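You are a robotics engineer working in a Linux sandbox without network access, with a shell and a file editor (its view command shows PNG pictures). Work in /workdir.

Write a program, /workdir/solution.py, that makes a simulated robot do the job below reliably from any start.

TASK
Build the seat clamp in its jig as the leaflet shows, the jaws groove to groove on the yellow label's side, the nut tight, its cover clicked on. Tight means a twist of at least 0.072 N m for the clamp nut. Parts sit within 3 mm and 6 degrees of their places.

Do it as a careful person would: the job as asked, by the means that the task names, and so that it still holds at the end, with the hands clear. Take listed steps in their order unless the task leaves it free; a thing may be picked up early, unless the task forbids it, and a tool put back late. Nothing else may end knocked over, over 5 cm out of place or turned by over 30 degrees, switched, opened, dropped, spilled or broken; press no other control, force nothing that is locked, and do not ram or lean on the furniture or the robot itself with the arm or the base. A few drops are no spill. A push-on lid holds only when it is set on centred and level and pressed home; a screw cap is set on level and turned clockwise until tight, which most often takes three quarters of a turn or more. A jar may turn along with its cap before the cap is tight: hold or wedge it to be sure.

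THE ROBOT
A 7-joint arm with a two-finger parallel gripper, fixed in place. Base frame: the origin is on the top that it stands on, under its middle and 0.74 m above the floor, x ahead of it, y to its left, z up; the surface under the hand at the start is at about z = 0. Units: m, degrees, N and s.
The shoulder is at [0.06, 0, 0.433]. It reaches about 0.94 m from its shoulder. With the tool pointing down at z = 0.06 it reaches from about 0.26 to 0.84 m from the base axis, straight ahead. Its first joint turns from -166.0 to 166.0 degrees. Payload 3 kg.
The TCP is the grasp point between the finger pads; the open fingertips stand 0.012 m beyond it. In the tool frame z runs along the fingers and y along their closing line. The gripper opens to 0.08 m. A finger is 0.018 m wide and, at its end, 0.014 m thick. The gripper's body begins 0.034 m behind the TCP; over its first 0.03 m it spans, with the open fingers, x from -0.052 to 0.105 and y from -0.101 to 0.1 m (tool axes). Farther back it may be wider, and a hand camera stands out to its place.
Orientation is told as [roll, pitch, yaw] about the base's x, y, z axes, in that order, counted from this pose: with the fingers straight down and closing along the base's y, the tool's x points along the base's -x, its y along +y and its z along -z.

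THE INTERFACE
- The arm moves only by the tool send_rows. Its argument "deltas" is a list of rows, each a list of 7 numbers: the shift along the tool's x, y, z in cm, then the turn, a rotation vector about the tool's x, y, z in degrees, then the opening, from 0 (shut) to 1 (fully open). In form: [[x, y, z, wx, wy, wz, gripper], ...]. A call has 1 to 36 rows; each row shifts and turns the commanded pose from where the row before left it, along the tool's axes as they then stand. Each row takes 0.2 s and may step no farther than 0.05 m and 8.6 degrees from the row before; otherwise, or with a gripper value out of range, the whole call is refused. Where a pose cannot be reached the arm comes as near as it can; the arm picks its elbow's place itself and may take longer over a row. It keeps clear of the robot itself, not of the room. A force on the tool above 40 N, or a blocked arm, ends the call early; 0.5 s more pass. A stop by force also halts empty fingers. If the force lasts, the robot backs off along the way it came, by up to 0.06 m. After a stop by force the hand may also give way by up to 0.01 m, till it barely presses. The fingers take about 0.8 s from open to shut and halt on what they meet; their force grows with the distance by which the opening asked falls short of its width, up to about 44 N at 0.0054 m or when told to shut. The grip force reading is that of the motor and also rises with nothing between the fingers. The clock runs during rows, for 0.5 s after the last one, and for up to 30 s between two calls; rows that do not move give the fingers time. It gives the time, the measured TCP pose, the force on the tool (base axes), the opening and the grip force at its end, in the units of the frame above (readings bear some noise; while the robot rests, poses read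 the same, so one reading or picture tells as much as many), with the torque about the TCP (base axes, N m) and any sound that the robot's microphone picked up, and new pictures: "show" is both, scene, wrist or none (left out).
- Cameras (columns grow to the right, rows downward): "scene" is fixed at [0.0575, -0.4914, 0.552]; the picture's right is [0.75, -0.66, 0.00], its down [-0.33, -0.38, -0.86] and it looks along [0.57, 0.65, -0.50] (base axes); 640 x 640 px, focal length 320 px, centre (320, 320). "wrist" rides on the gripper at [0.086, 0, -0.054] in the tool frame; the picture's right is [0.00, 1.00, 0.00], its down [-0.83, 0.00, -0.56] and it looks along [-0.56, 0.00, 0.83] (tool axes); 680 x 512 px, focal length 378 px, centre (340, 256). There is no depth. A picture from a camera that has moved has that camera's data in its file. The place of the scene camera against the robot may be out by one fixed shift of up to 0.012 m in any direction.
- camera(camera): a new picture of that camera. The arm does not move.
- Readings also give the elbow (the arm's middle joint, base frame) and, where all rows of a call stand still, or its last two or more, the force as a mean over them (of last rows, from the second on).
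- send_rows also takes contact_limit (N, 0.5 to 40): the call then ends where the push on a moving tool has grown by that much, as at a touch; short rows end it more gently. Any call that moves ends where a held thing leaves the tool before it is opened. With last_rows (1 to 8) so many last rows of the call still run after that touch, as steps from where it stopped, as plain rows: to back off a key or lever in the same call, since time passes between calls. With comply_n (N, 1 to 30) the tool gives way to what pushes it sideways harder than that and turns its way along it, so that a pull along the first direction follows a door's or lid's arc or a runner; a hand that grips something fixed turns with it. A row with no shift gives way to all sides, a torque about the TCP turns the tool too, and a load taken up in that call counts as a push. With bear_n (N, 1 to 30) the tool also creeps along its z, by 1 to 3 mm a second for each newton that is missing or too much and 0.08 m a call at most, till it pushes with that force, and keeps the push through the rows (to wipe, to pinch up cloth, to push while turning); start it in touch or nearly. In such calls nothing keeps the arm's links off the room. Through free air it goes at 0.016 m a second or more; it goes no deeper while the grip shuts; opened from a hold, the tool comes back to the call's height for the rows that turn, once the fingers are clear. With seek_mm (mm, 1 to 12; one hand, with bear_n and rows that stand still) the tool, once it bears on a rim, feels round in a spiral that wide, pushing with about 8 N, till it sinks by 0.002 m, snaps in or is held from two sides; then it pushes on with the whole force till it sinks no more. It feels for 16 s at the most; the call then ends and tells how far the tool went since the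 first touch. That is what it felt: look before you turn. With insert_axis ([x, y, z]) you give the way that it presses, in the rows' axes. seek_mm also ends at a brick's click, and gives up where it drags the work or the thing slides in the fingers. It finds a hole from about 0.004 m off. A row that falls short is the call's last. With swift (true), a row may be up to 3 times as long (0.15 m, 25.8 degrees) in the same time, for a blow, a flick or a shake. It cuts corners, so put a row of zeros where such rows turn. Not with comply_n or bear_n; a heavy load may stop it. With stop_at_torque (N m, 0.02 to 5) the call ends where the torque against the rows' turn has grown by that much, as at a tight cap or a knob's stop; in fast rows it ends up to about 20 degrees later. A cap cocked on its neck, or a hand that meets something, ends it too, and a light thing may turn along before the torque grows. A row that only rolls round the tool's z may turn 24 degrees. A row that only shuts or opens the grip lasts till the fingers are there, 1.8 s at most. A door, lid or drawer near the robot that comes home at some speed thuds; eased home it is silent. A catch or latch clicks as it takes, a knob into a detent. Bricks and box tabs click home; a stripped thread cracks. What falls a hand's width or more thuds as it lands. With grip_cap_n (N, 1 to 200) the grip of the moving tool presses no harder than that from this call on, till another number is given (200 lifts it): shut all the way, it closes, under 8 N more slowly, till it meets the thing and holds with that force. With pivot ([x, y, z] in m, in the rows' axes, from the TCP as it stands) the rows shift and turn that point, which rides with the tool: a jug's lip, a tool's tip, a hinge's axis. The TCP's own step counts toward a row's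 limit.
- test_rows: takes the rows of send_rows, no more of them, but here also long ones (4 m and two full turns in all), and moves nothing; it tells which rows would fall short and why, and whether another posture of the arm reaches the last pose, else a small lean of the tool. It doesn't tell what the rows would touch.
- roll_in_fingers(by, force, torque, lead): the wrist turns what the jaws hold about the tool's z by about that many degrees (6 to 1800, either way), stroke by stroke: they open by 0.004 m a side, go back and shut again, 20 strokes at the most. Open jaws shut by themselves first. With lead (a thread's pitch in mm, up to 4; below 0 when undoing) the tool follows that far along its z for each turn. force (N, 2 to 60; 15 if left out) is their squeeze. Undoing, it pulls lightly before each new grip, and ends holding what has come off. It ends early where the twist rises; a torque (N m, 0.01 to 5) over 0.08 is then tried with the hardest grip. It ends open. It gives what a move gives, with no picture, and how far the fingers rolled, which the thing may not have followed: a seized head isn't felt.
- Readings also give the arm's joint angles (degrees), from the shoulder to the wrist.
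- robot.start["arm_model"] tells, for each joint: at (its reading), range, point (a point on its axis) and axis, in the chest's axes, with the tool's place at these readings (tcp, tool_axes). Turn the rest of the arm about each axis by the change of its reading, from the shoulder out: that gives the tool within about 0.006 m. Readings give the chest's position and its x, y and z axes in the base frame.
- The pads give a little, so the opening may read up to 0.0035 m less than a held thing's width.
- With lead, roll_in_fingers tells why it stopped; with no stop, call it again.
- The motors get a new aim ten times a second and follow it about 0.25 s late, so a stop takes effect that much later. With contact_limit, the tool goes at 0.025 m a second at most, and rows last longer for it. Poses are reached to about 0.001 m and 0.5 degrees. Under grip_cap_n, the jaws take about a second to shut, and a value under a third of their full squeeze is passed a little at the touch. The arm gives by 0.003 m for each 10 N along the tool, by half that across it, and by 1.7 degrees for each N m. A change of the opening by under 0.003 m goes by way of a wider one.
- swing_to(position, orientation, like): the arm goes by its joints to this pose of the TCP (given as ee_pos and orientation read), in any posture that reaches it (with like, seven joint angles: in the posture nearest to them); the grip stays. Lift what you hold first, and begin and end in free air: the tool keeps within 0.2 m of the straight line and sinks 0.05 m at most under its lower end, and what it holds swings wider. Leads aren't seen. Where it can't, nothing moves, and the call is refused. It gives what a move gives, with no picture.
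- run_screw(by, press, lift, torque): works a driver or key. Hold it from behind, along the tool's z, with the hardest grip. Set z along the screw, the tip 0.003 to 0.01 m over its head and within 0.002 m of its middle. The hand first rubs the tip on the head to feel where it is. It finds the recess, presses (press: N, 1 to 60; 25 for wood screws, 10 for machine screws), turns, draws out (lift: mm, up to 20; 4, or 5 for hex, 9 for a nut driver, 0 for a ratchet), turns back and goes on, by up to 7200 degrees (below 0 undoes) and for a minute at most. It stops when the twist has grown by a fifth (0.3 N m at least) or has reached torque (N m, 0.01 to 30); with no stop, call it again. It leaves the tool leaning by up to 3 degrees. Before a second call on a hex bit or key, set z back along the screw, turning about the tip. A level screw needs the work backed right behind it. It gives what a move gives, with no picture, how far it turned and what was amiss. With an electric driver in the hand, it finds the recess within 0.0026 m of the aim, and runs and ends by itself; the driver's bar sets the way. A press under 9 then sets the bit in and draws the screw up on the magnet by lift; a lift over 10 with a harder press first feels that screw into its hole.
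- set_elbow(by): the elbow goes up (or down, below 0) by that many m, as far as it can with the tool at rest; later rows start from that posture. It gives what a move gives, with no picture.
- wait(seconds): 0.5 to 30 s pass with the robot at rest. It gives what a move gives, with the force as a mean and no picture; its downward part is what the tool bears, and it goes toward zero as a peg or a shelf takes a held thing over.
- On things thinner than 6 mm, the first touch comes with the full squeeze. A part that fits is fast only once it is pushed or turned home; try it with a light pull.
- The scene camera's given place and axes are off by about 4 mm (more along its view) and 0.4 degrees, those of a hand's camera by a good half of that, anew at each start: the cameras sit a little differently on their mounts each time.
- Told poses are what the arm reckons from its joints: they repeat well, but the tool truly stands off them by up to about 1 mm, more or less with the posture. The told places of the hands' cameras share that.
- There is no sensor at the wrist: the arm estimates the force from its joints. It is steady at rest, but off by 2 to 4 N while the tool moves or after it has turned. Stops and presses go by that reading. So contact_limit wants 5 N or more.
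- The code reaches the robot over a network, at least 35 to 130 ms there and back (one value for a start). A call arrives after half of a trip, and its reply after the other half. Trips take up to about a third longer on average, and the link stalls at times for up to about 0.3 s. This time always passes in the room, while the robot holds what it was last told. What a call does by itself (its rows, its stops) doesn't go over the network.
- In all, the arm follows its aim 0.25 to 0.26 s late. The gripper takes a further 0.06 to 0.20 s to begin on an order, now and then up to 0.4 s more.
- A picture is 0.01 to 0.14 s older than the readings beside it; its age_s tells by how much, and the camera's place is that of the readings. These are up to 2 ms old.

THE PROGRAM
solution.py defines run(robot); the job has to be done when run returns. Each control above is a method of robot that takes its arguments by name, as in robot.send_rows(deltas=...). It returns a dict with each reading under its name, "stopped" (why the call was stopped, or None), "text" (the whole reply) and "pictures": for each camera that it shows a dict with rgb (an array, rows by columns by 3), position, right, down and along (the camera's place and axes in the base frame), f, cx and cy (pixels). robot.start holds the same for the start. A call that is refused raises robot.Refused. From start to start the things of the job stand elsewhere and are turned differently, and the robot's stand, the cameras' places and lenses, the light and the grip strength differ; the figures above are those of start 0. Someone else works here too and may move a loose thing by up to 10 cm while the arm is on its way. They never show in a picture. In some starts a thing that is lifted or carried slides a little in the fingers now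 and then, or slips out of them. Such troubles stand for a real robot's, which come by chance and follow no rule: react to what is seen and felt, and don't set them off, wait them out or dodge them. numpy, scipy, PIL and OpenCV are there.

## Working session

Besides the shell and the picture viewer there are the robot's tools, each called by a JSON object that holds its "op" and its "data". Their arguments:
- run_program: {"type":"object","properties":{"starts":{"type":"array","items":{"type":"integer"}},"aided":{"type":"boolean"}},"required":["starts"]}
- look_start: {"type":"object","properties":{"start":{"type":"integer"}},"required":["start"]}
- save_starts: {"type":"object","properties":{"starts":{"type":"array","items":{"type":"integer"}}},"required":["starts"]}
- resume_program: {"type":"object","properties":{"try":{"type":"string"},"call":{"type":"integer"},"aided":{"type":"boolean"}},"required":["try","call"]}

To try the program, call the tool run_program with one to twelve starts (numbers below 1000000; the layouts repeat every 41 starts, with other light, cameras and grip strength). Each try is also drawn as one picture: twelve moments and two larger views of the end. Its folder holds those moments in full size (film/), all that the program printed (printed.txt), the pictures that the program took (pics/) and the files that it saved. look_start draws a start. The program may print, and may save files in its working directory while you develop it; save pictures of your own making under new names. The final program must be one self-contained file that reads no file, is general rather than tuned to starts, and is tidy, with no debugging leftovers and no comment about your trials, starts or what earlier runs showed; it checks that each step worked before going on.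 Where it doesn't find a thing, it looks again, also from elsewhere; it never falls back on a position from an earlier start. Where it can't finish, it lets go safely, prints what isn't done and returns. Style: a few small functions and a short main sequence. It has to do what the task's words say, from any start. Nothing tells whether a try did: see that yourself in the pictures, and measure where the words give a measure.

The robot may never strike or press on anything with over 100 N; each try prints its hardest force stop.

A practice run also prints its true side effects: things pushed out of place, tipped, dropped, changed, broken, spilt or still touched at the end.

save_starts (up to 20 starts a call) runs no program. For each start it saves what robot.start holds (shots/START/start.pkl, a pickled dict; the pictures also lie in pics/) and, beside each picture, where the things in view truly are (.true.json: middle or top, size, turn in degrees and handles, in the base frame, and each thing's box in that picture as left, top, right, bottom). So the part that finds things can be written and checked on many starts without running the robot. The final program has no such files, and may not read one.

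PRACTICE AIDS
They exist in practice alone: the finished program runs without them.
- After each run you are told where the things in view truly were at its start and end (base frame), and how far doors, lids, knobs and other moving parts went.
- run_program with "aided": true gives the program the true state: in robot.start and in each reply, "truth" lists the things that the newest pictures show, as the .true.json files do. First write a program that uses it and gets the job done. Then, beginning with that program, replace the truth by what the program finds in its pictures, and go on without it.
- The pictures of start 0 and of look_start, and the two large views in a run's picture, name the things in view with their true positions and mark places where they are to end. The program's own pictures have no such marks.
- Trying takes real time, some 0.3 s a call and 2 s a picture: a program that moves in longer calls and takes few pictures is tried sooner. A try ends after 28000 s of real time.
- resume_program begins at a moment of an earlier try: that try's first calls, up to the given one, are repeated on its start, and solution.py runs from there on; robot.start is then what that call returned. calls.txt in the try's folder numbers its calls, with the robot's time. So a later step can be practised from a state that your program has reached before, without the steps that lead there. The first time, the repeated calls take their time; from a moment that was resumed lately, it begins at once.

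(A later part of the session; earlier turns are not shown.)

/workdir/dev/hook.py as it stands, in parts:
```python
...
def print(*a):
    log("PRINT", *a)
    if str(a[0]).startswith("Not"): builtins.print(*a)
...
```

View /workdir/runs/040_start701/film.png

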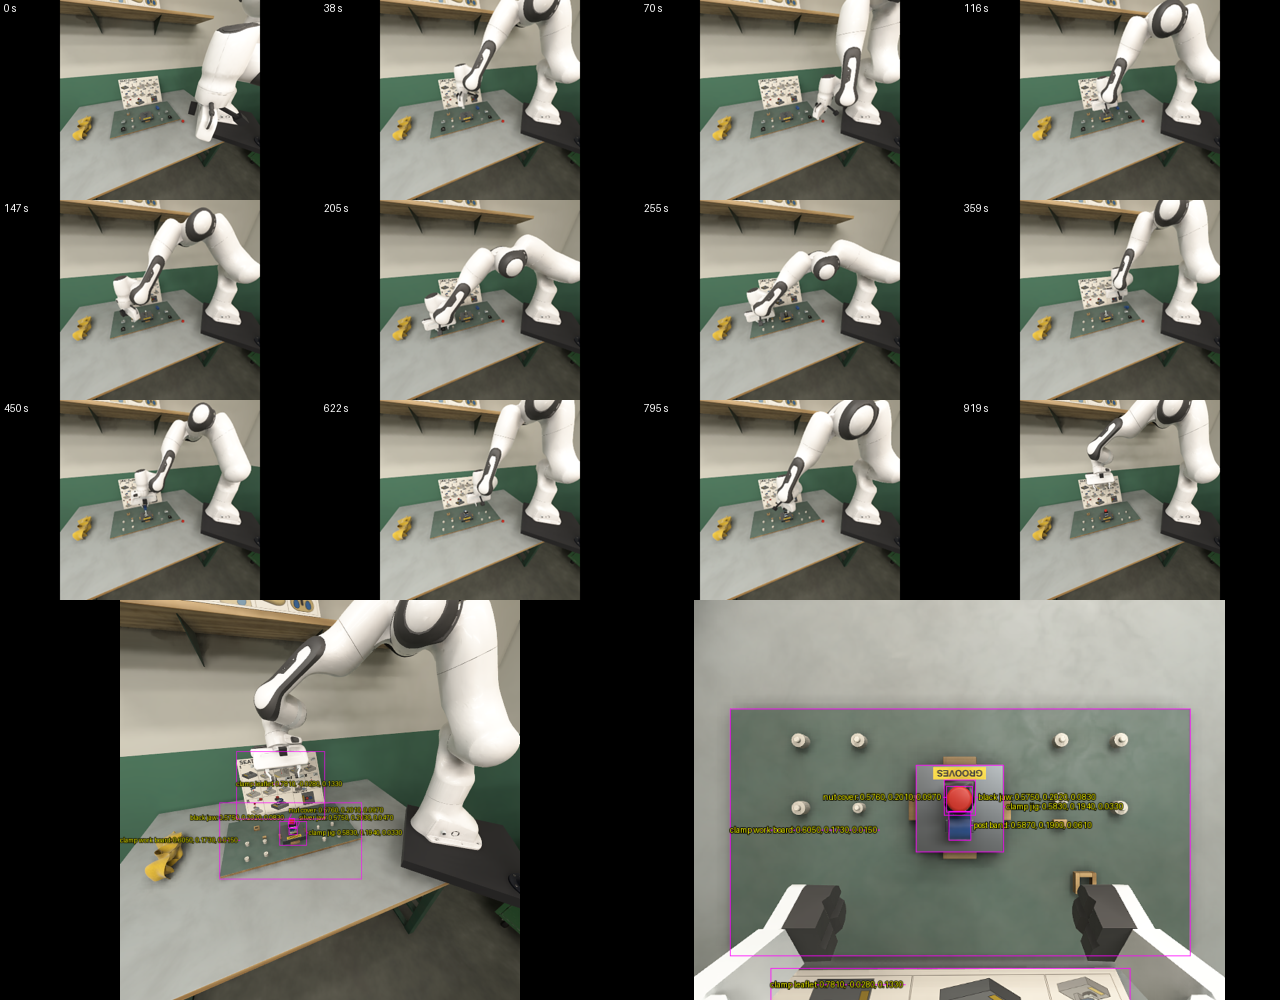

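```bash
cd /workdir && sed -n 420,860p solution.py
```

```text
        along = unit(self.pixels(apply(pose, points + directions)) - self.pixels(apply(pose, points)))
        return points, along[:, ::-1] * (1, -1)

    def nearest_edges(self, pixels, across, reach):
        """How far along each normal the picture has an edge, and how clear that edge is."""
        steps = np.arange(-reach, reach + 1.0)
        tensor = sample(self.tensor, pixels + steps[:, None, None] * across)
        energy = np.maximum((tensor[..., :2] * doubled(across)).sum(-1), 0)
        before, here, after = np.sqrt([energy[:-2], energy[1:-1], energy[2:]])
        clarity = (here >= before) * (here > after) * here / (here + 2 * np.sqrt(self.faint))
        peak = np.argmax(clarity / (1 + (steps[1:-1, None] / reach) ** 2), axis=0), np.arange(len(pixels))
        between = (after - before)[peak] / (2 * (2 * here - before - after)[peak].clip(1e-6))
        return steps[1:-1][peak[0]] + between.clip(-0.5, 0.5), clarity[peak]


def striking(view):
    """Per pixel, from 0 to 1: stands out from its surroundings, is blue, is red, and isn't hidden by a finger."""
    around = np.log(cv2.medianBlur(view.rgb, 61).astype("f4") + 10)
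    red, green, blue = view.tones.transpose(2, 0, 1)
    change = view.tones - around
    contrast = abs(change.mean(2)) + 3 * length(change - change.mean(2, keepdims=True))
    rows, columns = np.indices(red.shape)
    clear = (rows < 345) | (abs(columns - view.centre[0]) < 115)
    marks = np.dstack([(contrast - 0.15) / 0.2, (blue - red - 0.3) / 0.2, (red - green - 0.5) / 0.2, clear])
    return (marks.clip(0, 1) * clear[..., None]).astype("f4")


def match(solid, views, pose, offsets=np.zeros((1, 3)), spacing=FINE):
    """For each shift of the pose, how well the views show the solid's edges there: 0 by chance, about 1 at best."""
    scores = np.zeros(len(offsets))
    for view in views:
        points, across = view.outline(solid, pose, spacing)
        found = sample(view.directions[spacing], view.pixels(apply(pose, points) + offsets[:, None]))
        count = (9 * solid.size / spacing + len(points)) / 2
        scores += found.reshape(len(offsets), -1) @ doubled(across).ravel() / count
    return scores / len(views)


def ranked(fits):
    """Pairs of a match and a pose, the best first."""
    return sorted(fits, key=lambda fit: -fit[0])


def slide(solid, views, pose, offsets):
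    """The best rough fit among shifts of the pose."""
    scores = match(solid, views, pose, offsets, ROUGH)
    return scores.max(), shift(*offsets[scores.argmax()]) @ pose


def fit_leaning(solid, views, pose):
    """A fit found by tipping the solid step by step; it counts for less, since parts seldom lean."""
    offsets = lattice(1, *[(-4, 4)] * 3)
    fit = slide(solid, views, pose, offsets)
    for angle, step in ((26, 2), (14, 1.2), (14, 1.2), (7, 1)):
        tips = [shift(*solid.middle) @ turn(*way) @ shift(*-solid.middle) for way in product("xyz", (-angle, angle))]
        fit = ranked([fit] + [slide(solid, views, fit[1] @ each, offsets * step) for each in tips])[0]
    score, pose = refine(solid, views, fit[1], (3, 3, 3, 10, 10, 10))
    return score - 0.05, pose


def refine(solid, views, pose, freedom, axes=np.eye(3), prior=None):
    """Pulls the solid's edges onto those in the views; freedom tells how far it may be from the prior pose."""
    prior = pose if prior is None else prior
    for reach in (6, 4, 3, 3):
        strayed = (difference(prior, pose).reshape(2, 3) @ prior[:3, :3].T @ axes).ravel()
        slopes, misses = [np.diag(1 / np.array(freedom))], [-strayed / freedom]
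        for view in views:
            points, across = view.outline(solid, pose, FINE)
            pixels = view.pixels(apply(pose, points))
            miss, clarity = view.nearest_edges(pixels, across, reach)
            moved = [view.pixels(apply(nudged(pose, step, axes), points)) - pixels for step in np.eye(6) * 0.1]
            slopes.append((np.array(moved) * across).sum(-1).T / 0.1 * clarity[:, None])
            misses.append(miss * clarity)
        slopes, misses, change = np.vstack(slopes), np.concatenate(misses), np.zeros(6)
        for tolerance in np.geomspace(reach / 2, 0.5, 6):
            weights = 0.4 / np.sqrt(1 + ((misses - slopes @ change) / tolerance) ** 2)
            weights[:6] = 1
            change = np.linalg.lstsq(slopes * weights[:, None], misses * weights, rcond=None)[0]
        pose = nudged(pose, change, axes)
    return match(solid, views, pose)[0], pose


def fit_near(kind, views, pose, low, high):
    """Fits of a part about as it was last known or else upside down, somewhat lower or higher."""
    offsets, spins = lattice(1, (-2, 2), (-2, 2), (low, high)), (0, 20, 40) if kind.is_round else (0,)
    for flip, bonus in ((0, 0.03), (180, 0)):
        rough = ranked(slide(kind.solid, views, pose @ turn("zy", (spin, flip)), offsets) for spin in spins)[0]
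        score, fitted = refine(kind.solid, views, rough[1], (1.5, 1.5, 1.5, 3, 3, 6))
        yield score + bonus, fitted


def fit_lying(kind, views, spot, floors):
    """Fits of a part that lies or leans in any way near a spot, on ground between two heights."""
    solid, spread, fits = kind.solid, 4 + 0.4 * kind.solid.size, []
    offsets = lattice(2, (-spread, spread), (-spread, spread), (floors[0] / 2, floors[1] / 2 + 2)) * (1, 1, 2)
    for rest in kind.rests:
        poses = [shift(*spot[:2]) @ turn("z", yaw) @ rest for yaw in range(0, 360, 18)]
        for _, pose in ranked(slide(solid, views, pose, offsets) for pose in poses)[:2]:
            fits += [refine(solid, views, pose, (3, 3, 3, 0.5, 0.5, 10)), fit_leaning(solid, views, pose)]
    return fits


def fit_held(solid, view, tool, hold):
    """The tool's pose in the frame of the part that it holds, which may have slid or swung since the last look."""
    axes, expected = tool[:3, :3], tool @ inv(hold)
    offsets = lattice(1, (-7, 7), (0, 0), (-5, 4 + 0.6 * solid.size)) @ axes.T
    swings = np.arange(-40, 41, 8)
    rough = [slide(solid, [view], tool @ turn("y", swing) @ inv(hold), offsets) for swing in swings]
    rough = ranked((score * (1 - abs(swing) / 150), pose) for (score, pose), swing in zip(rough, swings))
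    moved = ranked(refine(solid, [view], pose, (2, 1, 8, 2, 10, 2), axes, expected) for _, pose in rough[:4])[0]
    steady = refine(solid, [view], expected, (0.5, 0.5, 0.5, 1, 1, 1), axes)
    score, pose = moved if moved[0] > steady[0] + 0.06 else steady
    if score < 0.22:
        raise Trouble("its place in the fingers is unclear")
    return inv(pose) @ tool


def fit_jig(view):
    """Fits of the jig to each yellow patch that has the label's size."""
    red, green, blue = view.tones.transpose(2, 0, 1)
    yellow = (green - blue > 0.45) & (abs(red - green - 0.1) < 0.2)
    for contour in cv2.findContours(yellow.astype("u1"), cv2.RETR_EXTERNAL, cv2.CHAIN_APPROX_NONE)[0]:
        middle, sides, angle = cv2.minAreaRect(view.ground(contour[:, 0], JIG_TOP)[:, :2].astype("f4"))
        if 48 < max(sides) < 72 and 8 < min(sides) < 22:
            for way in (0, 180):
                guess = shift(*middle) @ turn("z", angle + way + 90 * (sides[1] > sides[0])) @ shift(y=30)
                guess = slide(JigMarks, [view], guess, lattice(2, *[(-6, 6)] * 3))[1]
                yield refine(JigMarks, [view], guess, (5, 5, 5, 0.1, 0.1, 5))


# ---------------------------------------------------------------- the arm

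SHOULDER = np.array([60, 0, 433])
OPEN = 80
CLEAR_HEIGHT, LOOK_HEIGHT, TRAVEL_HEIGHT = 60, 125, 140  # of the TCP
TOUCH = 6  # N


def tool_pose(position, yaw, pitch=0.0):
    """The closing line is level; a positive pitch lifts the camera."""
    return shift(*position) @ turn("ZY", (yaw, 180 + pitch))


def yaw_of(tool):
    return angle_of(tool[..., 1, 1], -tool[..., 0, 1])


def pitch_of(tool):
    return angle_of(-tool[..., 2, 2], tool[..., 2, 0])


def bearing_of(tool):
    return angle_of(tool[..., 0, 3] - SHOULDER[0], tool[..., 1, 3])


def upright_at(position):
    """The tool pose with the fingers straight down and the camera towards the robot."""
    return tool_pose(position, bearing_of(shift(*position)))


def wrist_of(tool):
    """About how far the last joint is from the middle of its range."""
    return wrapped(bearing_of(tool) - yaw_of(tool) + 45)


def levelled(tools):
    """The nearest tool poses with a level closing line; at the end of the arm's reach, they lean outwards."""
    outward, closing = (tools[..., :3, 3] - SHOULDER) * (1, 1, 0), unit(tools[..., :3, 1] * (1, 1, 0))
    closing[..., 2] = np.clip((length(outward) - 755) / 150, 0, 0.4) * (closing * unit(outward)).sum(-1)
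    result = tools.copy()
    result[..., :3, 1] = unit(closing)
    result[..., :3, 0] = unit(np.cross(result[..., :3, 1], tools[..., :3, 2]))
    result[..., :3, 2] = np.cross(result[..., :3, 0], result[..., :3, 1])
    return result


def raised(tool):
    """The pose above this one that is at travelling height and within easy reach."""
    outward = tool[:2, 3] - SHOULDER[:2]
    change = unit(outward) * np.clip(length(outward), 330, 730) - outward
    return shift(*change, max(0, TRAVEL_HEIGHT - tool[2, 3])) @ tool


def way_up(tool):
    return [shift(z=max(0, CLEAR_HEIGHT - tool[2, 3])) @ tool, raised(tool)]


def strain(tools):
    """A cost that grows as the tool leans and the joints near their ends; infinite out of reach."""
    pointing = tools[:, :3, 2]
    flange = tools[:, :3, 3] - 207 * pointing - SHOULDER
    along, aside = (flange * pointing).sum(1), length(np.cross(flange, pointing)) - 88
    reach, wrist = np.hypot(along, aside), abs(wrist_of(tools))
    bend = angle_of(along, aside) - np.degrees(np.arccos(np.clip((47600 + reach ** 2) / (786 * reach), -1, 1))) - 12
    lean = abs(pitch_of(tools))
    cost = lean / 30 + np.maximum(wrist + lean - 125, 0) / 15 + np.maximum(reach - 690, 0) / 10 + (bend < -20)
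    return np.where((reach > 205) & (reach < 711) & (bend > -31) & (wrist < 160), cost, np.inf)


class Arm:
    """Moves the tool to poses, and keeps the pose that it was last told to reach."""

    def __init__(self, robot):
        self.robot, self.state, self.heard_snap = robot, robot.start, False
        self.aim, self.opening = self.tool, OPEN
        self.mount = shift(85.6, 0, -54.3) @ turn("ZX", (90, -34.2))

    @property
    def tool(self):
        return shift(*np.array(self.state["ee_pos"]) * 1000) @ turn("xyz", self.state["orientation"]) @ turn("y", 180)

    @property
    def width(self):
        return self.state["width"] * 1000

    @property
    def holding(self):
        return self.opening == 0 and self.width > 1

    def note(self, reply):
        """Takes in a reply, and tells why the call ended early if it did."""
        self.state = reply
        self.heard_snap |= "snap" in str(reply.get("heard"))
        reason = reply["stopped"] or next((key for key in reply if key.startswith("out of reach")), "")
        if reason:
            self.aim = self.tool
        return reason

    def rows(self, path=(), step=20, angle=8):
        """Rows that lead through the poses in steps no longer and no wider than these; at least one."""
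        rows, grip = [], self.opening / OPEN
        for start, end in zip(path, path[1:]):
            change = difference(start, end)
            count = int(np.ceil(max(length(change[:3]) / step, length(change[3:]) / angle) - 1e-4))
            for done in range(count):
                back = Rotation.from_rotvec(-change[3:] * done / count, degrees=True)
                rows.append(np.r_[back.apply(change[:3]) / 10 / count, change[3:] / count, grip].tolist())
        return rows or [[0.0] * 6 + [grip]]

    def send(self, rows, **options):
        for first in range(0, len(rows), 36):
            reason = self.note(self.robot.send_rows(deltas=rows[first:first + 36], **options))
            if "force" in reason and "contact_limit" in options:
                return
            if reason:
                raise Trouble(reason)

    def move(self, *path, step=20):
        rows, self.aim = self.rows([self.aim, *path], step), path[-1]
        self.send(rows)

    def route(self, start, end):
        """Poses that lead up, across and down; the tool stands upright to turn, the way that the wrist can go."""
        up, over, wrist = raised(start)[:3, 3], raised(end)[:3, 3], wrist_of(start)
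        if start is self.aim:
            joint = self.state["joint angles"][6] + 45
            wrist = joint + wrapped(wrist - joint)
        sweep = wrapped(bearing_of(end) - bearing_of(start))
        swing = sweep - wrist_of(end) + wrist
        shares = np.linspace(0, 1, 2 + int(max(abs(swing) / 150, abs(sweep) / 40)))
        across = [raised(tool_pose(up + share * (over - up), yaw_of(start) + share * swing)) for share in shares]
        return [*way_up(start), *(across if abs(swing) > 25 else across[1:-1]), *way_up(end)[::-1], end]

    def travel(self, end):
        self.move(*self.route(self.aim, end), step=40 if self.opening else 20)

    def swing(self, position, lean=0.0):
        """Goes by the joints to an upright pose, in a posture whose elbow leans by this angle to the left."""
        self.aim, joints = upright_at(position), list(self.state["joint angles"])
        yaw = float(yaw_of(self.aim))
        joints[::2] = yaw + lean, -lean, lean, -lean
        try:
            self.note(self.robot.swing_to(position=(position / 1000).tolist(), orientation=[0, 0, yaw], like=joints))
        except self.robot.Refused:
            self.aim = self.tool
            self.travel(upright_at(position))

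    def reaches(self, *ends):
        path = [self.aim]
        for end in ends:
            path += self.route(path[-1], end)
        try:
            return "would fall short" not in self.robot.test_rows(deltas=self.rows(path, 1000, 170))
        except self.robot.Refused:
            return False

    def settle(self, pose):
        """Moves to a pose and makes up for what the joints' friction leaves over."""
        for _ in range(3):
            self.move(pose, step=10)
            self.aim = self.tool
            if length((self.aim - pose)[:3, 3]) < 0.45:
                return

    def lower(self, pose, force=TOUCH):
        """Eases to a pose or to a touch, and tells how far above the pose it ended."""
        near = shift(z=min(3, max(0, self.aim[2, 3] - pose[2, 3]))) @ pose
        rows, self.aim = self.rows([self.aim, near], 4) + self.rows([near, pose], 1), pose
        self.send(rows, contact_limit=force)
        return self.tool[2, 3] - pose[2, 3]

    def feel_for_hole(self):
        """Rubs the held part round on a rim till it sinks, and tells how far it did."""
        start = self.tool
        self.note(self.robot.send_rows(deltas=self.rows() * 3, bear_n=TOUCH, seek_mm=2,
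                                       insert_axis=(-start[2, :3]).tolist()))
        self.aim = self.tool
        return start[2, 3] - self.aim[2, 3]

    def rise(self):
        self.move(*way_up(self.aim))

    def grip(self, opening):
        if opening != self.opening:
            self.opening = float(opening)
            self.send(self.rows())

    def look(self):
        self.send(self.rows(), show="wrist")
        return View(self.state["pictures"]["wrist"], self.tool @ self.mount)

    def screw(self, angle, torque, pitch):
        """Turns what is between the fingers clockwise, and tells whether the twist rose to the torque."""
        reason = self.note(self.robot.roll_in_fingers(by=angle, torque=torque, lead=pitch))
        self.aim, self.opening = self.tool, min(self.width, OPEN)
        self.grip(self.opening + 6)
        return "rose to the torque" in reason


# ---------------------------------------------------------------- where things are

BENCH_CORNER = np.array([-540, -460])  # of the maps of the bench, which have 1 mm cells in the jig's frame
BENCH = np.stack(np.meshgrid(np.arange(1100), np.arange(860)), -1) + BENCH_CORNER
BODY_BALLS = np.vstack([  # of 10 mm radius, in the tool's frame
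    lattice(20, (-12, 12), (-92, 92), (-44, -44)), lattice(23, (-23, 23), (-92, 92), (-85, -62)),  # palm
    lattice(14, (-44, -44), (-7, 7), (-80, -52)), lattice(14, (84, 98), (-7, 7), (-74, -60)),  # camera and its clamp
    lattice(40, (-40, 40), (-80, 80), (-120, -120)), lattice(50, (-50, 50), (-50, 50), (-250, -200)),  # wrist
])
FINGER_POINTS = np.vstack([  # from the middle of a pad's face outwards
    lattice(4.5, (-9, 9), (0, 14), (12, 12)), lattice(7, (-9, 9), (0, 14), (4, 4)),
    lattice(9, (-9, 9), (0, 18), (-5, -5)), lattice(11, (-11, 11), (4, 26), (-26, -15)),
])
ON_TABLE = ((-20, -200, 0), (-120, -200, 0), (80, -200, 0))
ON_EDGE = ((-65, -90, BOARD_TOP), (65, -90, BOARD_TOP))  # of the board, where the hand can lean farther
SURVEYS = (  # rounds of places to look down from
    ((0, -10), (-170, -40), (170, -40)),
    ((-320, 70), (-130, 70), (130, 70), (340, 90), (170, -170), (-170, -170)),
)


def bench_values(image, points):
    """A map's values under points in the jig's frame."""
    cells = np.rint(points[..., :2] - BENCH_CORNER).astype(int)
    return image[cells[..., 1].clip(0, image.shape[0] - 1), cells[..., 0].clip(0, image.shape[1] - 1)]


class Relief:
    """The heights of what stands on the bench, to keep the hand clear of it."""

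    def __init__(self, heights, jig):
        self.from_base = inv(jig)
        self.for_fingers = np.dstack([widened(heights, 1), widened(heights, 3)])
        self.for_body = np.dstack([widened(heights, 12), widened(heights, 18)]) + 10

    def gaps(self, tools, points, heights):
        """How far the lowest of the points is above what is near to it, and above what is a little farther."""
        points = apply((self.from_base @ tools).astype("f4"), points.astype("f4"))
        return (points[..., 2:] - bench_values(heights, points)).min(-2).T

    def crowding(self, tools, widths, openings):
        """A cost that grows as the hand comes near to something; infinite where it would meet it."""
        shut, wide = (np.broadcast_to(gap, len(tools))[:, None, None] * (0, 0.5, 0) for gap in (widths, openings))
        finger = np.concatenate([FINGER_POINTS[:20] + shut, FINGER_POINTS + wide], axis=1)
        fingers = self.gaps(tools, np.concatenate([finger, finger * (1, -1, 1)], axis=1), self.for_fingers)
        body = self.gaps(tools, BODY_BALLS, self.for_body)
        cost = (fingers[1] < -0.8) + np.clip((8 - body[1]) / 3, 0, 2)
        return np.where((fingers[0] > -0.8) & (body[0] > 2.5), cost, np.inf)


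class Bench:
    """Finds the jig and the parts with the hand's camera, and keeps track of them."""

    def __init__(self, arm, parts):
        self.arm, self.parts = arm, parts
        self.jig = self.clutter = None

    def sight_jig(self, position):
        self.arm.swing(position)
        fits = ranked(fit_jig(self.arm.look()))
        if not fits or fits[0][0] < JIG_MATCH:
            raise Trouble("the jig isn't in this view")
        self.jig = shift(*fits[0][1][:2, 3]) @ turn("z", yaw_of(fits[0][1]))

    def find_jig(self):
        """Looks round from high up till the jig is in sight, and measures it."""
        for way in np.clip(bearing_of(self.arm.tool) + np.array([0, 40, -40, 20, -20, 75, -75]), -150, 150):
            with suppress(Trouble):
                self.sight_jig(apply(shift(SHOULDER[0]) @ turn("z", way), (340, 0, 340))[0])
                over_label = upright_at(apply(self.jig, (0, -30, 250))[0])
                self.sight_jig(apply(over_label, (70, 0, 0))[0])
                self.calibrate()
                return
        raise Missing("the jig is nowhere in sight")

    def go_home(self):
        """Brings the hand over the jig, and the elbow, which wanders with use, clear of the shelf above the leaflet."""
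        home, (x, y, _) = apply(self.jig, (0, 0, 170))[0], apply(inv(self.jig), SHOULDER)[0]
        lean = float(np.sign(x) * np.clip((y + 130) / 4.5, 0, 28))
        self.arm.travel(upright_at(home))
        if abs(self.arm.state["joint angles"][2] + lean) > 10:
            self.arm.swing(home, lean)

    def overhead(self, x, y):
        """The tool pose in which the camera looks straight down on a place in the jig's frame."""
        return self.jig @ tool_pose((x, y + 40, 280), 90, 34)

    def calibrate(self):
        """Measures the jig's pose and the camera's place on the hand, from views of the jig from several sides."""
        views, tools, marks = [], [], JigMarks.edges(None, 5)[0]
        for pose in [self.overhead(0, 0)] + [self.jig @ tool_pose((0, 0, LOOK_HEIGHT), yaw) for yaw in (270, 180, 90)]:
            self.arm.travel(pose)
            views.append(self.arm.look())
            tools.append(self.arm.tool)

        def misses(change):
            result = [change / (3, 3, 3, 0.3, 0.3, 0.3, 20, 20, 1, 0.1, 0.1, 5)]
            for view, tool, pixels in zip(views, tools, seen):
                view.camera = tool @ nudged(self.arm.mount, change[:6])
                result.append(0.3 * (view.pixels(apply(nudged(self.jig, change[6:]), marks)) - pixels).ravel())
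            return np.concatenate(result)

        change = np.zeros(12)
        for spread in (14, 4, 4):
            offsets, seen = lattice(2, (-spread, spread), (-spread, spread), (-spread / 2, spread / 2)), []
            for view in views:
                guess = slide(JigMarks, [view], nudged(self.jig, change[6:]), offsets)[1]
                seen.append(view.pixels(apply(refine(JigMarks, [view], guess, (5, 5, 5, 0.5, 0.5, 2))[1], marks)))
            change = least_squares(misses, change, loss="soft_l1").x
        jig = nudged(self.jig, change[6:])
        if misses(change).std() > 0.4 or match(JigMarks, views, jig)[0] < 1.2 * JIG_MATCH:
            raise Trouble("the views of the jig disagree")
```

```bash
cd /workdir && sed -n 860,1276p solution.py; ls runs/040_start701 runs/040_start701/pics | tail -30
```

```text
            raise Trouble("the views of the jig disagree")
        self.arm.mount, self.jig = nudged(self.arm.mount, change[:6]), jig

    @cached_property
    def fixed_heights(self):
        """The board with what is fixed to it, the leaflet that leans behind it, and the robot's stand."""
        x, y = BENCH.transpose(2, 0, 1)
        heights = np.where(y > 228, np.minimum((y - 210) * 1.73, 270), 0)
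        for middle_x, middle_y, half_x, half_y, top in FIXTURES:
            heights[(abs(x - middle_x) <= half_x) & (abs(y - middle_y) <= half_y)] = top
        base_x, base_y = (BENCH @ self.jig[:2, :2].T + self.jig[:2, 3]).transpose(2, 0, 1)
        heights[(base_x < 148) & (base_y > -130) & (base_y < 232)] = 102
        return heights.astype("f4")

    def heights(self, without):
        heights = self.fixed_heights.copy()
        for part in self.others(without):
            skin = apply(inv(self.jig) @ part.pose, part.kind.solid.skin)
            column, row = np.rint(skin[:, :2] - BENCH_CORNER).astype(int).clip(0, np.array(heights.shape[::-1]) - 1).T
            np.maximum.at(heights, (row, column), skin[:, 2])
        return heights

    def relief(self, without=None):
        return Relief(self.heights(without), self.jig)

    def others(self, part):
        return [other for other in self.parts if other is not part and other.pose is not None]

    def room(self, part, point):
        """How far a point is from the other loose parts, up to what the hand needs."""
        return min([130] + [length(other.middle - point) for other in self.others(part) if not self.seated(other)])

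    def survey(self, places):
        """Maps of the bench, seen from above these places: how much stands out there, is blue, and is red."""
        floor = np.where(abs(self.fixed_heights - 30) < 20, BOARD_TOP, 0)
        points = apply(self.jig, np.dstack([BENCH, np.where(self.fixed_heights == JIG_TOP, JIG_TOP, floor) + 6]))
        total = np.zeros((*floor.shape, 4), "f4")
        self.go_home()
        self.arm.grip(OPEN)
        for pose in (raised(self.overhead(*place)) for place in places):
            if self.arm.reaches(pose):
                self.arm.travel(pose)
                view = self.arm.look()
                total += sample(striking(view), view.pixels(points))
        return total[..., :3] / np.maximum(total[..., 3:], 1) * (widened(self.fixed_heights, 2) < 60)[..., None]

    def take_stock(self):
        """Notes how the bench looks before the work, and finds the parts that have no peg."""
        for part in self.parts:
            part.pose = None if part.peg is None else self.jig @ part.peg
        maps = self.survey(SURVEYS[0])
        self.clutter = widened(maps[..., CONTRAST], 2)
        for part in self.parts:
            if part.pose is None:
                self.try_spots(part, maps[..., part.kind.colour], self.jig[:3, 3])

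    def views_of(self, point):
        """Close views of a point, each from a new side."""
        arm, above = self.arm, (*point[:2], LOOK_HEIGHT)
        ways = np.array(list(product(range(0, 360, 30), (0, 25, 45), (0, 50, -40), (0, 60, -60))))
        tools = np.array([tool_pose(above, yaw_of(self.jig) + yaw, pitch) @ shift(x, y) for yaw, pitch, x, y in ways])
        costs = strain(tools) + self.relief().crowding(tools, OPEN, OPEN) + ways[:, 1] / 7 + length(ways[:, 2:]) / 25
        arm.grip(OPEN)
        while np.isfinite(costs).any():
            choice = np.argmin(costs + abs(wrist_of(tools) - wrist_of(arm.aim)) / 100 + abs(wrist_of(tools) - 50) / 120)
            if arm.reaches(tools[choice]):
                arm.travel(tools[choice])
                costs[length(((tools - arm.tool) @ arm.mount)[:, :3, 3]) < 70] = np.inf
                yield arm.look()
            costs[choice] = np.inf

    def looks_at(self, point, count):
        """Up to so many pairs of views, since glare may hide a part from one side."""
        views = self.views_of(point)
        return filter(None, (list(islice(views, 2)) for _ in range(count)))

    def accept(self, part, fits, margin=0.0):
        """Takes the best good fit for the part's pose, unless it floats, is sunk in the bench or is another part."""
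        support = widened(self.heights(part), 3)
        for _, pose in ranked(fit for fit in fits if fit[0] >= part.kind.least_match + margin):
            middle, skin = apply(pose, part.kind.solid.middle)[0], apply(inv(self.jig) @ pose, part.kind.solid.skin)
            floating = (skin[:, 2] - bench_values(support, skin)).min() > 5
            sunk = min(bench_values(self.fixed_heights, skin).min(), BOARD_TOP) - skin[:, 2].min()
            in_stack = length(middle[:2] - self.jig[:2, 3]) < 12 and middle[2] < part.seat[2, 3] - part.travel - 2.5
            if not (floating or sunk > 3.5 or in_stack or self.room(part, middle) < 7):
                part.pose = part.kind.upright(shift(z=max(sunk, 0)) @ pose)
                return True
        return False

    def fit_around(self, part, views, spot):
        ground = bench_values(self.heights(part), apply(inv(self.jig), spot) + lattice(4, (-12, 12), (-12, 12), (0, 0)))
        return fit_lying(part.kind, views, spot, (ground.min(), min(np.percentile(ground, 85), ground.min() + 24)))

    def try_spots(self, part, marks, near):
        """Looks closely at the most marked places on a map of the bench till the part is found, and gives the fits."""
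        marks = blurred(marks, 0.4 * part.kind.solid.size)
        rows, columns = np.nonzero((marks == widened(marks, 12)) & (marks > 0.06))
        spots = apply(self.jig, np.c_[BENCH[rows, columns], np.zeros(len(rows))])
        fits = []
        for spot in spots[np.argsort(-marks[rows, columns] / (400 + length(spots - near)))[:4]]:
            for views in self.looks_at(spot, 2):
                found = ranked(self.fit_around(part, views, spot))
                fits += found
                if self.accept(part, found):
                    return fits
                if found[0][0] < part.kind.least_match - 0.08:
                    break
        return fits

    def search(self, part, fits):
        """Looks over the whole bench for a part, first where something has changed; at last a weaker fit will do."""
        part.pose, near = None, self.arm.tool[:3, 3]
        standing = self.heights(part)
        known = widened(((standing > BOARD_TOP) & (standing != JIG_TOP)).astype("f4"), 5)
        for clutter, places in product((self.clutter, 0), SURVEYS):
            marks = self.survey(places)[..., part.kind.colour]
            if part.kind.colour == CONTRAST:
                marks = np.maximum(marks - clutter - known, 0)
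            fits += self.try_spots(part, marks, near)
            if part.pose is not None:
                return
        if not self.accept(part, fits, -0.04):
            raise Missing(f"the {part.name} is nowhere in sight")

    def find(self, part):
        """Measures a part's pose: where it was last, along the bolt if it went onto that, or else anywhere."""
        fits = []
        for views in [] if part.pose is None else self.looks_at(part.middle, 3):
            place = (inv(self.jig) @ part.pose)[:3, 3]
            span = (-1 - part.travel, max(4, BOLT_TIP + 4 - place[2])) if length(place[:2]) < 4 else (-2, 2)
            near = list(fit_near(part.kind, views, part.pose, *span))
            if self.accept(part, near, 0.09):
                return
            fits += [*near, fit_leaning(part.kind.solid, views, near[0][1]), *self.fit_around(part, views, part.middle)]
            if self.accept(part, fits):
                return
        self.search(part, fits)

    def misfit(self, part):
        """How the part is shifted and turned from its seat."""
        errors = np.array([difference(self.jig @ part.seat, part.pose @ same) for same in part.kind.alike])
        error = errors[length(errors[:, 3:]).argmin()]
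        return error * (1, 1, 1, 1, 1, not part.kind.is_round)

    def seated(self, part, slant=6.0):
        error = self.misfit(part)
        if part.snaps and self.arm.heard_snap:
            return length(error[:3]) < 8
        slant = 10 if part.kind.is_round else slant
        return length(error[:2]) < 2.6 and -2.2 - part.travel < error[2] < 2.2 and length(error[3:]) < slant

    def free_spot(self, part, places):
        """A level frame at the first of the places that is well away from the loose parts."""
        return max((self.jig @ shift(*place) for place in places), key=lambda spot: self.room(part, spot[:3, 3]))


# ---------------------------------------------------------------- choosing a grasp

REGRASP = 6  # cost of setting a part down on its way
TRIES = 14  # moves for one part
NUT_TORQUE, THREAD_PITCH = 0.13, 1.25


def grasp_costs(bench, relief, grasps, pose):
    """What each grasp costs with the part at this pose."""
    tools, costs = pose @ grasps.pose, np.full(len(grasps), np.inf)
    usable = (tools[:, 2, 2] < -0.4) & (abs(tools[:, 2, 1]) < 0.55)
    askew, tools, grasps = abs(tools[usable, 2, 1]), levelled(tools[usable]), grasps[usable]
    off_label = 0.25 * (1 + tools[:, :3, 0] @ bench.jig[:3, 1])
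    costs[usable] = 5 * askew + off_label + strain(tools) + relief.crowding(tools, grasps.width, grasps.opening)
    return costs


def leeway(part):
    """From how far above its seat a part may be let go, because the bolt or the pocket guides it from there."""
    return 4 if part.entry == JIG_TOP else max(0, BOLT_TIP - 3 - part.kind.heights(part.seat)[1])


def fitting_moves(bench, relief, part):
    """Grasps, end poses at the seat or at stops for a new grasp, and what each pair costs till the part is seated."""
    kind, grasps = part.kind, part.kind.grasps
    seats = [shift(z=leeway(part)) @ bench.jig @ part.seat @ same for same in kind.alike]
    stops = [bench.free_spot(part, places) @ turn("z", yaw) @ rest
             for places, yaw, rest in product((ON_TABLE, ON_EDGE), range(0, 360, 90), kind.rests[:3])]
    with_margin = [grasp_costs(bench, relief, grasps, shift(z=-1) @ end) for end in seats]
    costs = fitting = np.where(grasps.for_fitting, with_margin, np.inf)
    stopping = np.array([grasp_costs(bench, relief, grasps, end) for end in stops])
    for _ in range(3):
        onward = REGRASP + (stopping + grasps.cost + costs.min(0)).min(1)
        costs = np.vstack([fitting, stopping + onward[:, None]])
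    return grasps, seats + stops, costs


def clearing_moves(bench, relief, part):
    """Likewise, for makeshift grasps across the part as it happens to lie, which only carry it into the open."""
    pinches = []
    for frame in (inv(part.pose) @ turn("z", yaw) for yaw in range(0, 180, 12)):
        skin = apply(inv(frame), part.kind.solid.skin)
        one, other = (skin[abs(skin[:, 1] - y) < 0.7].mean(0) for y in (skin[:, 1].min(), skin[:, 1].max()))
        x, width, z = other - one
        if width < OPEN - 15:
            pinches.append(Pinch(frame @ shift(*(one + other) / 2), width, 10 * radius(x, z) / width))
    grasps = grasps_at(pinches, [(x, z, abs(x) / 6 + z / 8) for x, z in product((0, 7.5, -7.5), (6, 11))])
    rest = part.kind.laid_down(shift(*-part.middle) @ part.pose)
    stops = [bench.free_spot(part, ON_TABLE) @ turn("z", yaw) @ rest for yaw in range(0, 360, 90)]
    return grasps, stops, np.array([grasp_costs(bench, relief, grasps, end) for end in stops])


def plan(bench, part):
    """The grasp and the end pose for a part's next move."""
    relief = bench.relief(part)
    for moves in (fitting_moves, clearing_moves):
        grasps, ends, putting = moves(bench, relief, part)
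        picking = grasp_costs(bench, relief, grasps, part.pose) + grasps.cost
        for failed in part.failed_grips:
            picking += 1.5 * similar(part.pose @ grasps.pose, failed)
            putting += [0.5 * similar(end @ grasps.pose, failed) for end in ends]
        for _ in range(60):
            end, choice = np.unravel_index((picking + putting).argmin(), putting.shape)
            if np.isinf(picking[choice] + putting[end, choice]):
                break
            grasp = grasps[choice]
            first, second = levelled(part.pose @ grasp.pose), levelled(ends[end] @ grasp.pose)
            if bench.arm.reaches(first, second):
                return grasp, ends[end]
            (putting[end] if bench.arm.reaches(first) else picking)[similar(grasps.pose, grasp.pose)] = np.inf
    raise Trouble("no grasp reaches it")


def similar(poses, pose):
    return (length((poses - pose)[:, :3, 3]) < 15) & (abs(poses - pose)[:, :3, :3].max((1, 2)) < 0.15)


# ---------------------------------------------------------------- moving the parts

def close_on(arm, tool, grasp):
    """Lowers the open fingers round a part and shuts them."""
    arm.settle(shift(z=30) @ tool)
    if arm.lower(tool) > 3.5:
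        raise Trouble("the fingers met something")
    arm.grip(0)
    if not 0.7 * grasp.width < arm.width < grasp.width + 5:
        arm.grip(grasp.opening)
        raise Trouble("the fingers missed it")


def pick(bench, part, grasp):
    """Lifts a part, and gives the tool's pose in the part's frame."""
    arm = bench.arm
    part.failed_grips.append(part.pose @ grasp.pose)
    arm.grip(grasp.opening)
    arm.travel(shift(z=30) @ levelled(part.pose @ grasp.pose))
    score, part.pose = refine(part.kind.solid, [arm.look()], part.pose, (0.6, 0.6, 0.3, 1, 1, 2))
    if score < 0.18:
        raise Trouble("it has moved")
    tool = levelled(part.pose @ grasp.pose)
    close_on(arm, tool, grasp)
    part.failed_grips.pop()
    hold = grasp.pose @ shift(*difference(tool, arm.tool)[:3] * (1, 0, 1))
    arm.move(shift(z=15) @ arm.aim, step=5)
    return hold


def check_hold(bench, part, hold):
    """One look over the jig tells how the part sits in the fingers, and just where the jig is from here."""
    view = bench.arm.look()
    if not bench.arm.holding:
        raise Trouble("it slipped out of the fingers")
    score, jig = refine(JigMarks, [view], bench.jig, (0.5, 0.5, 0.02, 0.01, 0.01, 0.3))
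    if score > JIG_MATCH:
        bench.jig = jig
    return fit_held(part.kind.solid, view, bench.arm.tool, hold)


def release_height(bench, part, grasp, tool):
    """How far above this pose the hand has to stop; a little below it, so as to feel the seat, if there is room."""
    raises = np.arange(0, leeway(part) + 2, 0.5)
    tools = np.array([shift(z=up - 1.5) @ tool for up in raises])
    free = np.isfinite(bench.relief(part).crowding(tools, grasp.width, grasp.opening))
    if not free.any():
        raise Trouble("it sits too badly in the fingers")
    return raises[free][0] or -2.5


def ease_on(arm, part, tool, height):
    """Lowers a held part towards its seat, and tells whether it went far enough to be let go."""
    short = height + arm.lower(shift(z=height) @ tool, 2 * TOUCH if part.snaps else TOUCH)
    if part.entry == JIG_TOP and short > leeway(part):
        short -= arm.feel_for_hole()
    if part.snaps and arm.heard_snap:
        arm.move(part.pose @ turn("z", POCKET_PLAY) @ inv(part.pose) @ arm.tool)
        return True
    return short < leeway(part) + 1.8


def insert(bench, part, grasp, hold, seat):
    """Threads a held part onto the bolt, or the bolt into its pocket, as far as the hand can go, and lets go."""
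    arm, seat = bench.arm, inv(bench.jig) @ seat
    above = shift(z=part.entry + 6 - part.kind.heights(seat)[0])
    arm.travel(raised(above @ bench.jig @ seat @ hold))
    part.pose = bench.jig @ seat
    part.failed_grips.append(shift(z=leeway(part)) @ part.pose @ grasp.pose)
    for offset in (0, 0, 1.2, -1.2, 2.4, -2.4):
        hold = check_hold(bench, part, hold)
        arm.move(above @ bench.jig @ seat @ hold, step=10)
        hold = check_hold(bench, part, hold)
        tool = bench.jig @ seat @ hold
        tool = shift(*offset * np.cross(tool[:3, 1], (0, 0, 1))) @ tool
        arm.settle(above @ tool)
        if ease_on(arm, part, tool, release_height(bench, part, grasp, tool)):
            arm.grip(grasp.opening)
            part.failed_grips.pop()
            return
        arm.move(shift(z=10) @ above @ tool, step=8)
    raise Trouble("it doesn't go on")


def set_down(bench, part, hold, end, opening):
    """Lowers a held part to the table and lets go."""
    arm, tool = bench.arm, levelled(end @ hold)
    arm.travel(shift(z=30) @ tool)
    arm.lower(shift(z=0.7) @ tool)
    part.pose = end
    arm.grip(opening)


def free_hand(bench, part):
    """Puts what the hand still holds on the table, and lifts the hand clear."""
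    arm = bench.arm
    with suppress(Trouble):
        if arm.holding:
            spot = bench.free_spot(part, ON_TABLE)
            arm.travel(spot @ tool_pose((0, 0, 90), 90, np.clip(pitch_of(arm.aim), -25, 45)))
            part.pose = spot @ part.kind.rests[0]
            arm.lower(shift(z=-76) @ arm.aim)
    with suppress(Trouble):
        arm.grip(arm.opening or min(arm.width + 10, OPEN))
        arm.rise()


def install(bench, part):
    """Brings a part to its seat from wherever it lies, and goes on till the camera shows it there."""
    for slant in np.linspace(3.8, 5.8, TRIES):
        try:
            bench.go_home()
            bench.find(part)
            if bench.seated(part, slant):
                return
            grasp, end = plan(bench, part)
            hold = pick(bench, part, grasp)
            if length((end - bench.jig)[:2, 3]) < 1:
                insert(bench, part, grasp, hold, shift(z=-leeway(part)) @ end)
            else:
                set_down(bench, part, hold, end, grasp.opening)
        except Trouble as trouble:
            print(f"{part.name}: {trouble}; trying again")
            free_hand(bench, part)
    raise Trouble(f"the {part.name} would not go into its place")


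def turn_nut(arm, nut):
    """Gives the nut a few turns, and tells whether it came tight."""
    tools = np.array([tool_pose(nut.middle + (0, 0, 10.3), yaw_of(nut.pose) + yaw) for yaw in range(30, 390, 60)])
    tool = tools[abs(wrist_of(tools)).argmin()]
    arm.grip(26)
    arm.travel(raised(tool))
    arm.settle(shift(z=12) @ tool)
    arm.lower(tool)
    return arm.screw(900, NUT_TORQUE, THREAD_PITCH)


def tighten(bench, nut):
    """Screws the nut down till it is tight and the camera shows it on the washer."""
    for _ in range(7):
        tight = False
        with suppress(Trouble):
            tight = turn_nut(bench.arm, nut)
        install(bench, nut)
        if tight and bench.misfit(nut)[2] < 1.5 - nut.travel:
            return
    raise Trouble("the nut would not tighten")


def press_home(bench, cover):
    """Presses on the cover with the fingertips, unless it has clicked on already."""
    arm = bench.arm
    for force in (20, 32):
        if not arm.heard_snap:
            tool = tool_pose(cover.middle + (0, 0, 12), bearing_of(cover.pose))
            arm.grip(3)
            arm.travel(shift(z=20) @ tool)
            arm.lower(tool, force)
            arm.rise()
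    if not arm.heard_snap:
        raise Trouble("the cover did not click")


def run(robot):
    bench = Bench(Arm(robot), clamp_parts())
    left = list(bench.parts)
    try:
        bench.find_jig()
        bench.take_stock()
        for part in bench.parts:
            install(bench, part)
            if part.travel:
                tighten(bench, part)
            if part.snaps:
                press_home(bench, part)
            left.remove(part)
        with suppress(Trouble):
            bench.arm.travel(bench.overhead(0, 0))
    except (Trouble, Missing, robot.Refused) as trouble:
        print(f"Not done: {', '.join(part.name for part in left)} ({trouble})")
        free_hand(bench, left[0])


445_wrist.json
445_wrist.png
448_wrist.json
448_wrist.png
463_wrist.json
463_wrist.png
466_wrist.json
466_wrist.png
480_wrist.json
480_wrist.png
483_wrist.json
483_wrist.png
497_wrist.json
497_wrist.png
500_wrist.json
500_wrist.png
504_wrist.json
504_wrist.png
507_wrist.json
507_wrist.png
511_wrist.json
511_wrist.png
519_wrist.json
519_wrist.png
522_wrist.json
522_wrist.png
533_wrist.json
533_wrist.png
536_wrist.json
536_wrist.png
```

```bash
cd /workdir && ls runs/040_start701; tail -15 runs/040_start701/calls.txt; for d in runs/039_* runs/040_*; do echo "== $d"; grep -c roll_in $d/calls.txt; grep -i -E "roll_in|snap|click|thud|crack" $d/calls.txt | cut -c1-260; cat $d/printed.txt | cut -c1-200; done
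```

```text
calls.txt
film
film.png
pics
printed.txt
solution.py
471 898.0 s send_rows
472 898.8 s send_rows
473 899.6 s send_rows
474 901.6 s send_rows
475 902.4 s send_rows
476 903.6 s send_rows
477 906.4 s send_rows
478 907.7 s send_rows
479 907.8 s test_rows
480 908.8 s send_rows
481 909.6 s send_rows
482 909.7 s test_rows
483 912.3 s send_rows
484 913.1 s send_rows
485 918.7 s send_rows
== runs/039_start616
3
393 667.0 s roll_in_fingers
410 741.8 s roll_in_fingers
426 791.9 s roll_in_fingers
== runs/039_start617
3
384 676.6 s roll_in_fingers
399 747.9 s roll_in_fingers
413 793.0 s roll_in_fingers
band: it has moved; trying again
== runs/039_start619
3
413 763.4 s roll_in_fingers
429 834.0 s roll_in_fingers
443 886.5 s roll_in_fingers
upper silver jaw: stopped in row 8: the held thing left the tool; the commanded pose is now the measured one; trying again
upper silver jaw: stopped in row 1: the force on the tool passed its limit at 40 N (the readings are from after the stop); the commanded pose is now the measured one; trying again
== runs/039_start621
3
384 675.1 s roll_in_fingers
400 745.6 s roll_in_fingers
416 807.2 s roll_in_fingers
== runs/039_start634
3
343 570.8 s roll_in_fingers
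359 643.6 s roll_in_fingers
375 693.1 s roll_in_fingers
== runs/039_start642
3
370 681.0 s roll_in_fingers
385 757.1 s roll_in_fingers
401 810.5 s roll_in_fingers
band: its place in the fingers is unclear; trying again
== runs/039_start652
3
346 575.2 s roll_in_fingers
362 646.1 s roll_in_fingers
378 700.9 s roll_in_fingers
== runs/039_start653
3
418 730.0 s roll_in_fingers
434 800.3 s roll_in_fingers
450 862.0 s roll_in_fingers
band: stopped in row 11: the held thing left the tool; the commanded pose is now the measured one; trying again
== runs/040_start701
3
408 713.9 s roll_in_fingers
424 794.7 s roll_in_fingers
440 850.2 s roll_in_fingers
lower silver jaw: stopped in row 3: the held thing left the tool; the commanded pose is now the measured one; trying again
band: it has moved; trying again
== runs/040_start706
3
341 565.4 s roll_in_fingers
357 637.9 s roll_in_fingers
373 685.6 s roll_in_fingers
== runs/040_start711
3
370 654.5 s roll_in_fingers
386 725.6 s roll_in_fingers
402 780.6 s roll_in_fingers
== runs/040_start716
4
345 561.0 s roll_in_fingers
361 634.0 s roll_in_fingers
377 683.0 s roll_in_fingers
393 716.5 s roll_in_fingers
== runs/040_start721
3
340 568.0 s roll_in_fingers
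356 637.5 s roll_in_fingers
372 698.4 s roll_in_fingers
== runs/040_start726
3
389 705.0 s roll_in_fingers
406 779.5 s roll_in_fingers
423 830.0 s roll_in_fingers
band: it has moved; trying again
== runs/040_start731
3
345 590.0 s roll_in_fingers
360 665.0 s roll_in_fingers
375 711.8 s roll_in_fingers
== runs/040_start736
3
345 565.4 s roll_in_fingers
360 639.2 s roll_in_fingers
376 695.9 s roll_in_fingers
```

```bash
cd /workdir && cat runs/040_start701/pics/536_wrist.json; ls runs/040_start701/film; cat > dev/endsheet.py <<'EOF'
import sys, glob, json, cv2, numpy as np
tiles=[]
for d in sorted(glob.glob('/workdir/runs/039_*'))+sorted(glob.glob('/workdir/runs/040_*')):
    ps=sorted(glob.glob(d+'/pics/*_wrist.png'))
    row=[]
    for p in ps[-2:]:
        im=cv2.imread(p)
        c=im[130:350,240:440]
        c=cv2.resize(c,None,fx=1.0,fy=1.0)
        cv2.putText(c,d.split('start')[-1],(2,14),0,0.5,(0,255,255),1)
        row.append(c)
    tiles.append(np.hstack(row))
sheet=np.vstack([np.hstack(tiles[i:i+4]) for i in range(0,16,4)])
cv2.imwrite('/workdir/dev/endsheet.png',sheet)
print(sheet.shape)
EOF
python3 dev/endsheet.py
```

```text
{"position": [0.5525, 0.1196, 0.1802], "right": [-0.9654, 0.2608, -0.0013], "down": [0.2157, 0.8011, 0.5582], "along": [0.1467, 0.5386, -0.8296], "f": 378.3, "cx": 340.0, "cy": 256.0, "age_s": 0.031}00_0s.png
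01_38s.png
02_70s.png
03_116s.png
04_147s.png
05_205s.png
06_255s.png
07_359s.png
08_450s.png
09_622s.png
10_795s.png
11_919s.png
(880, 1600, 3)
```

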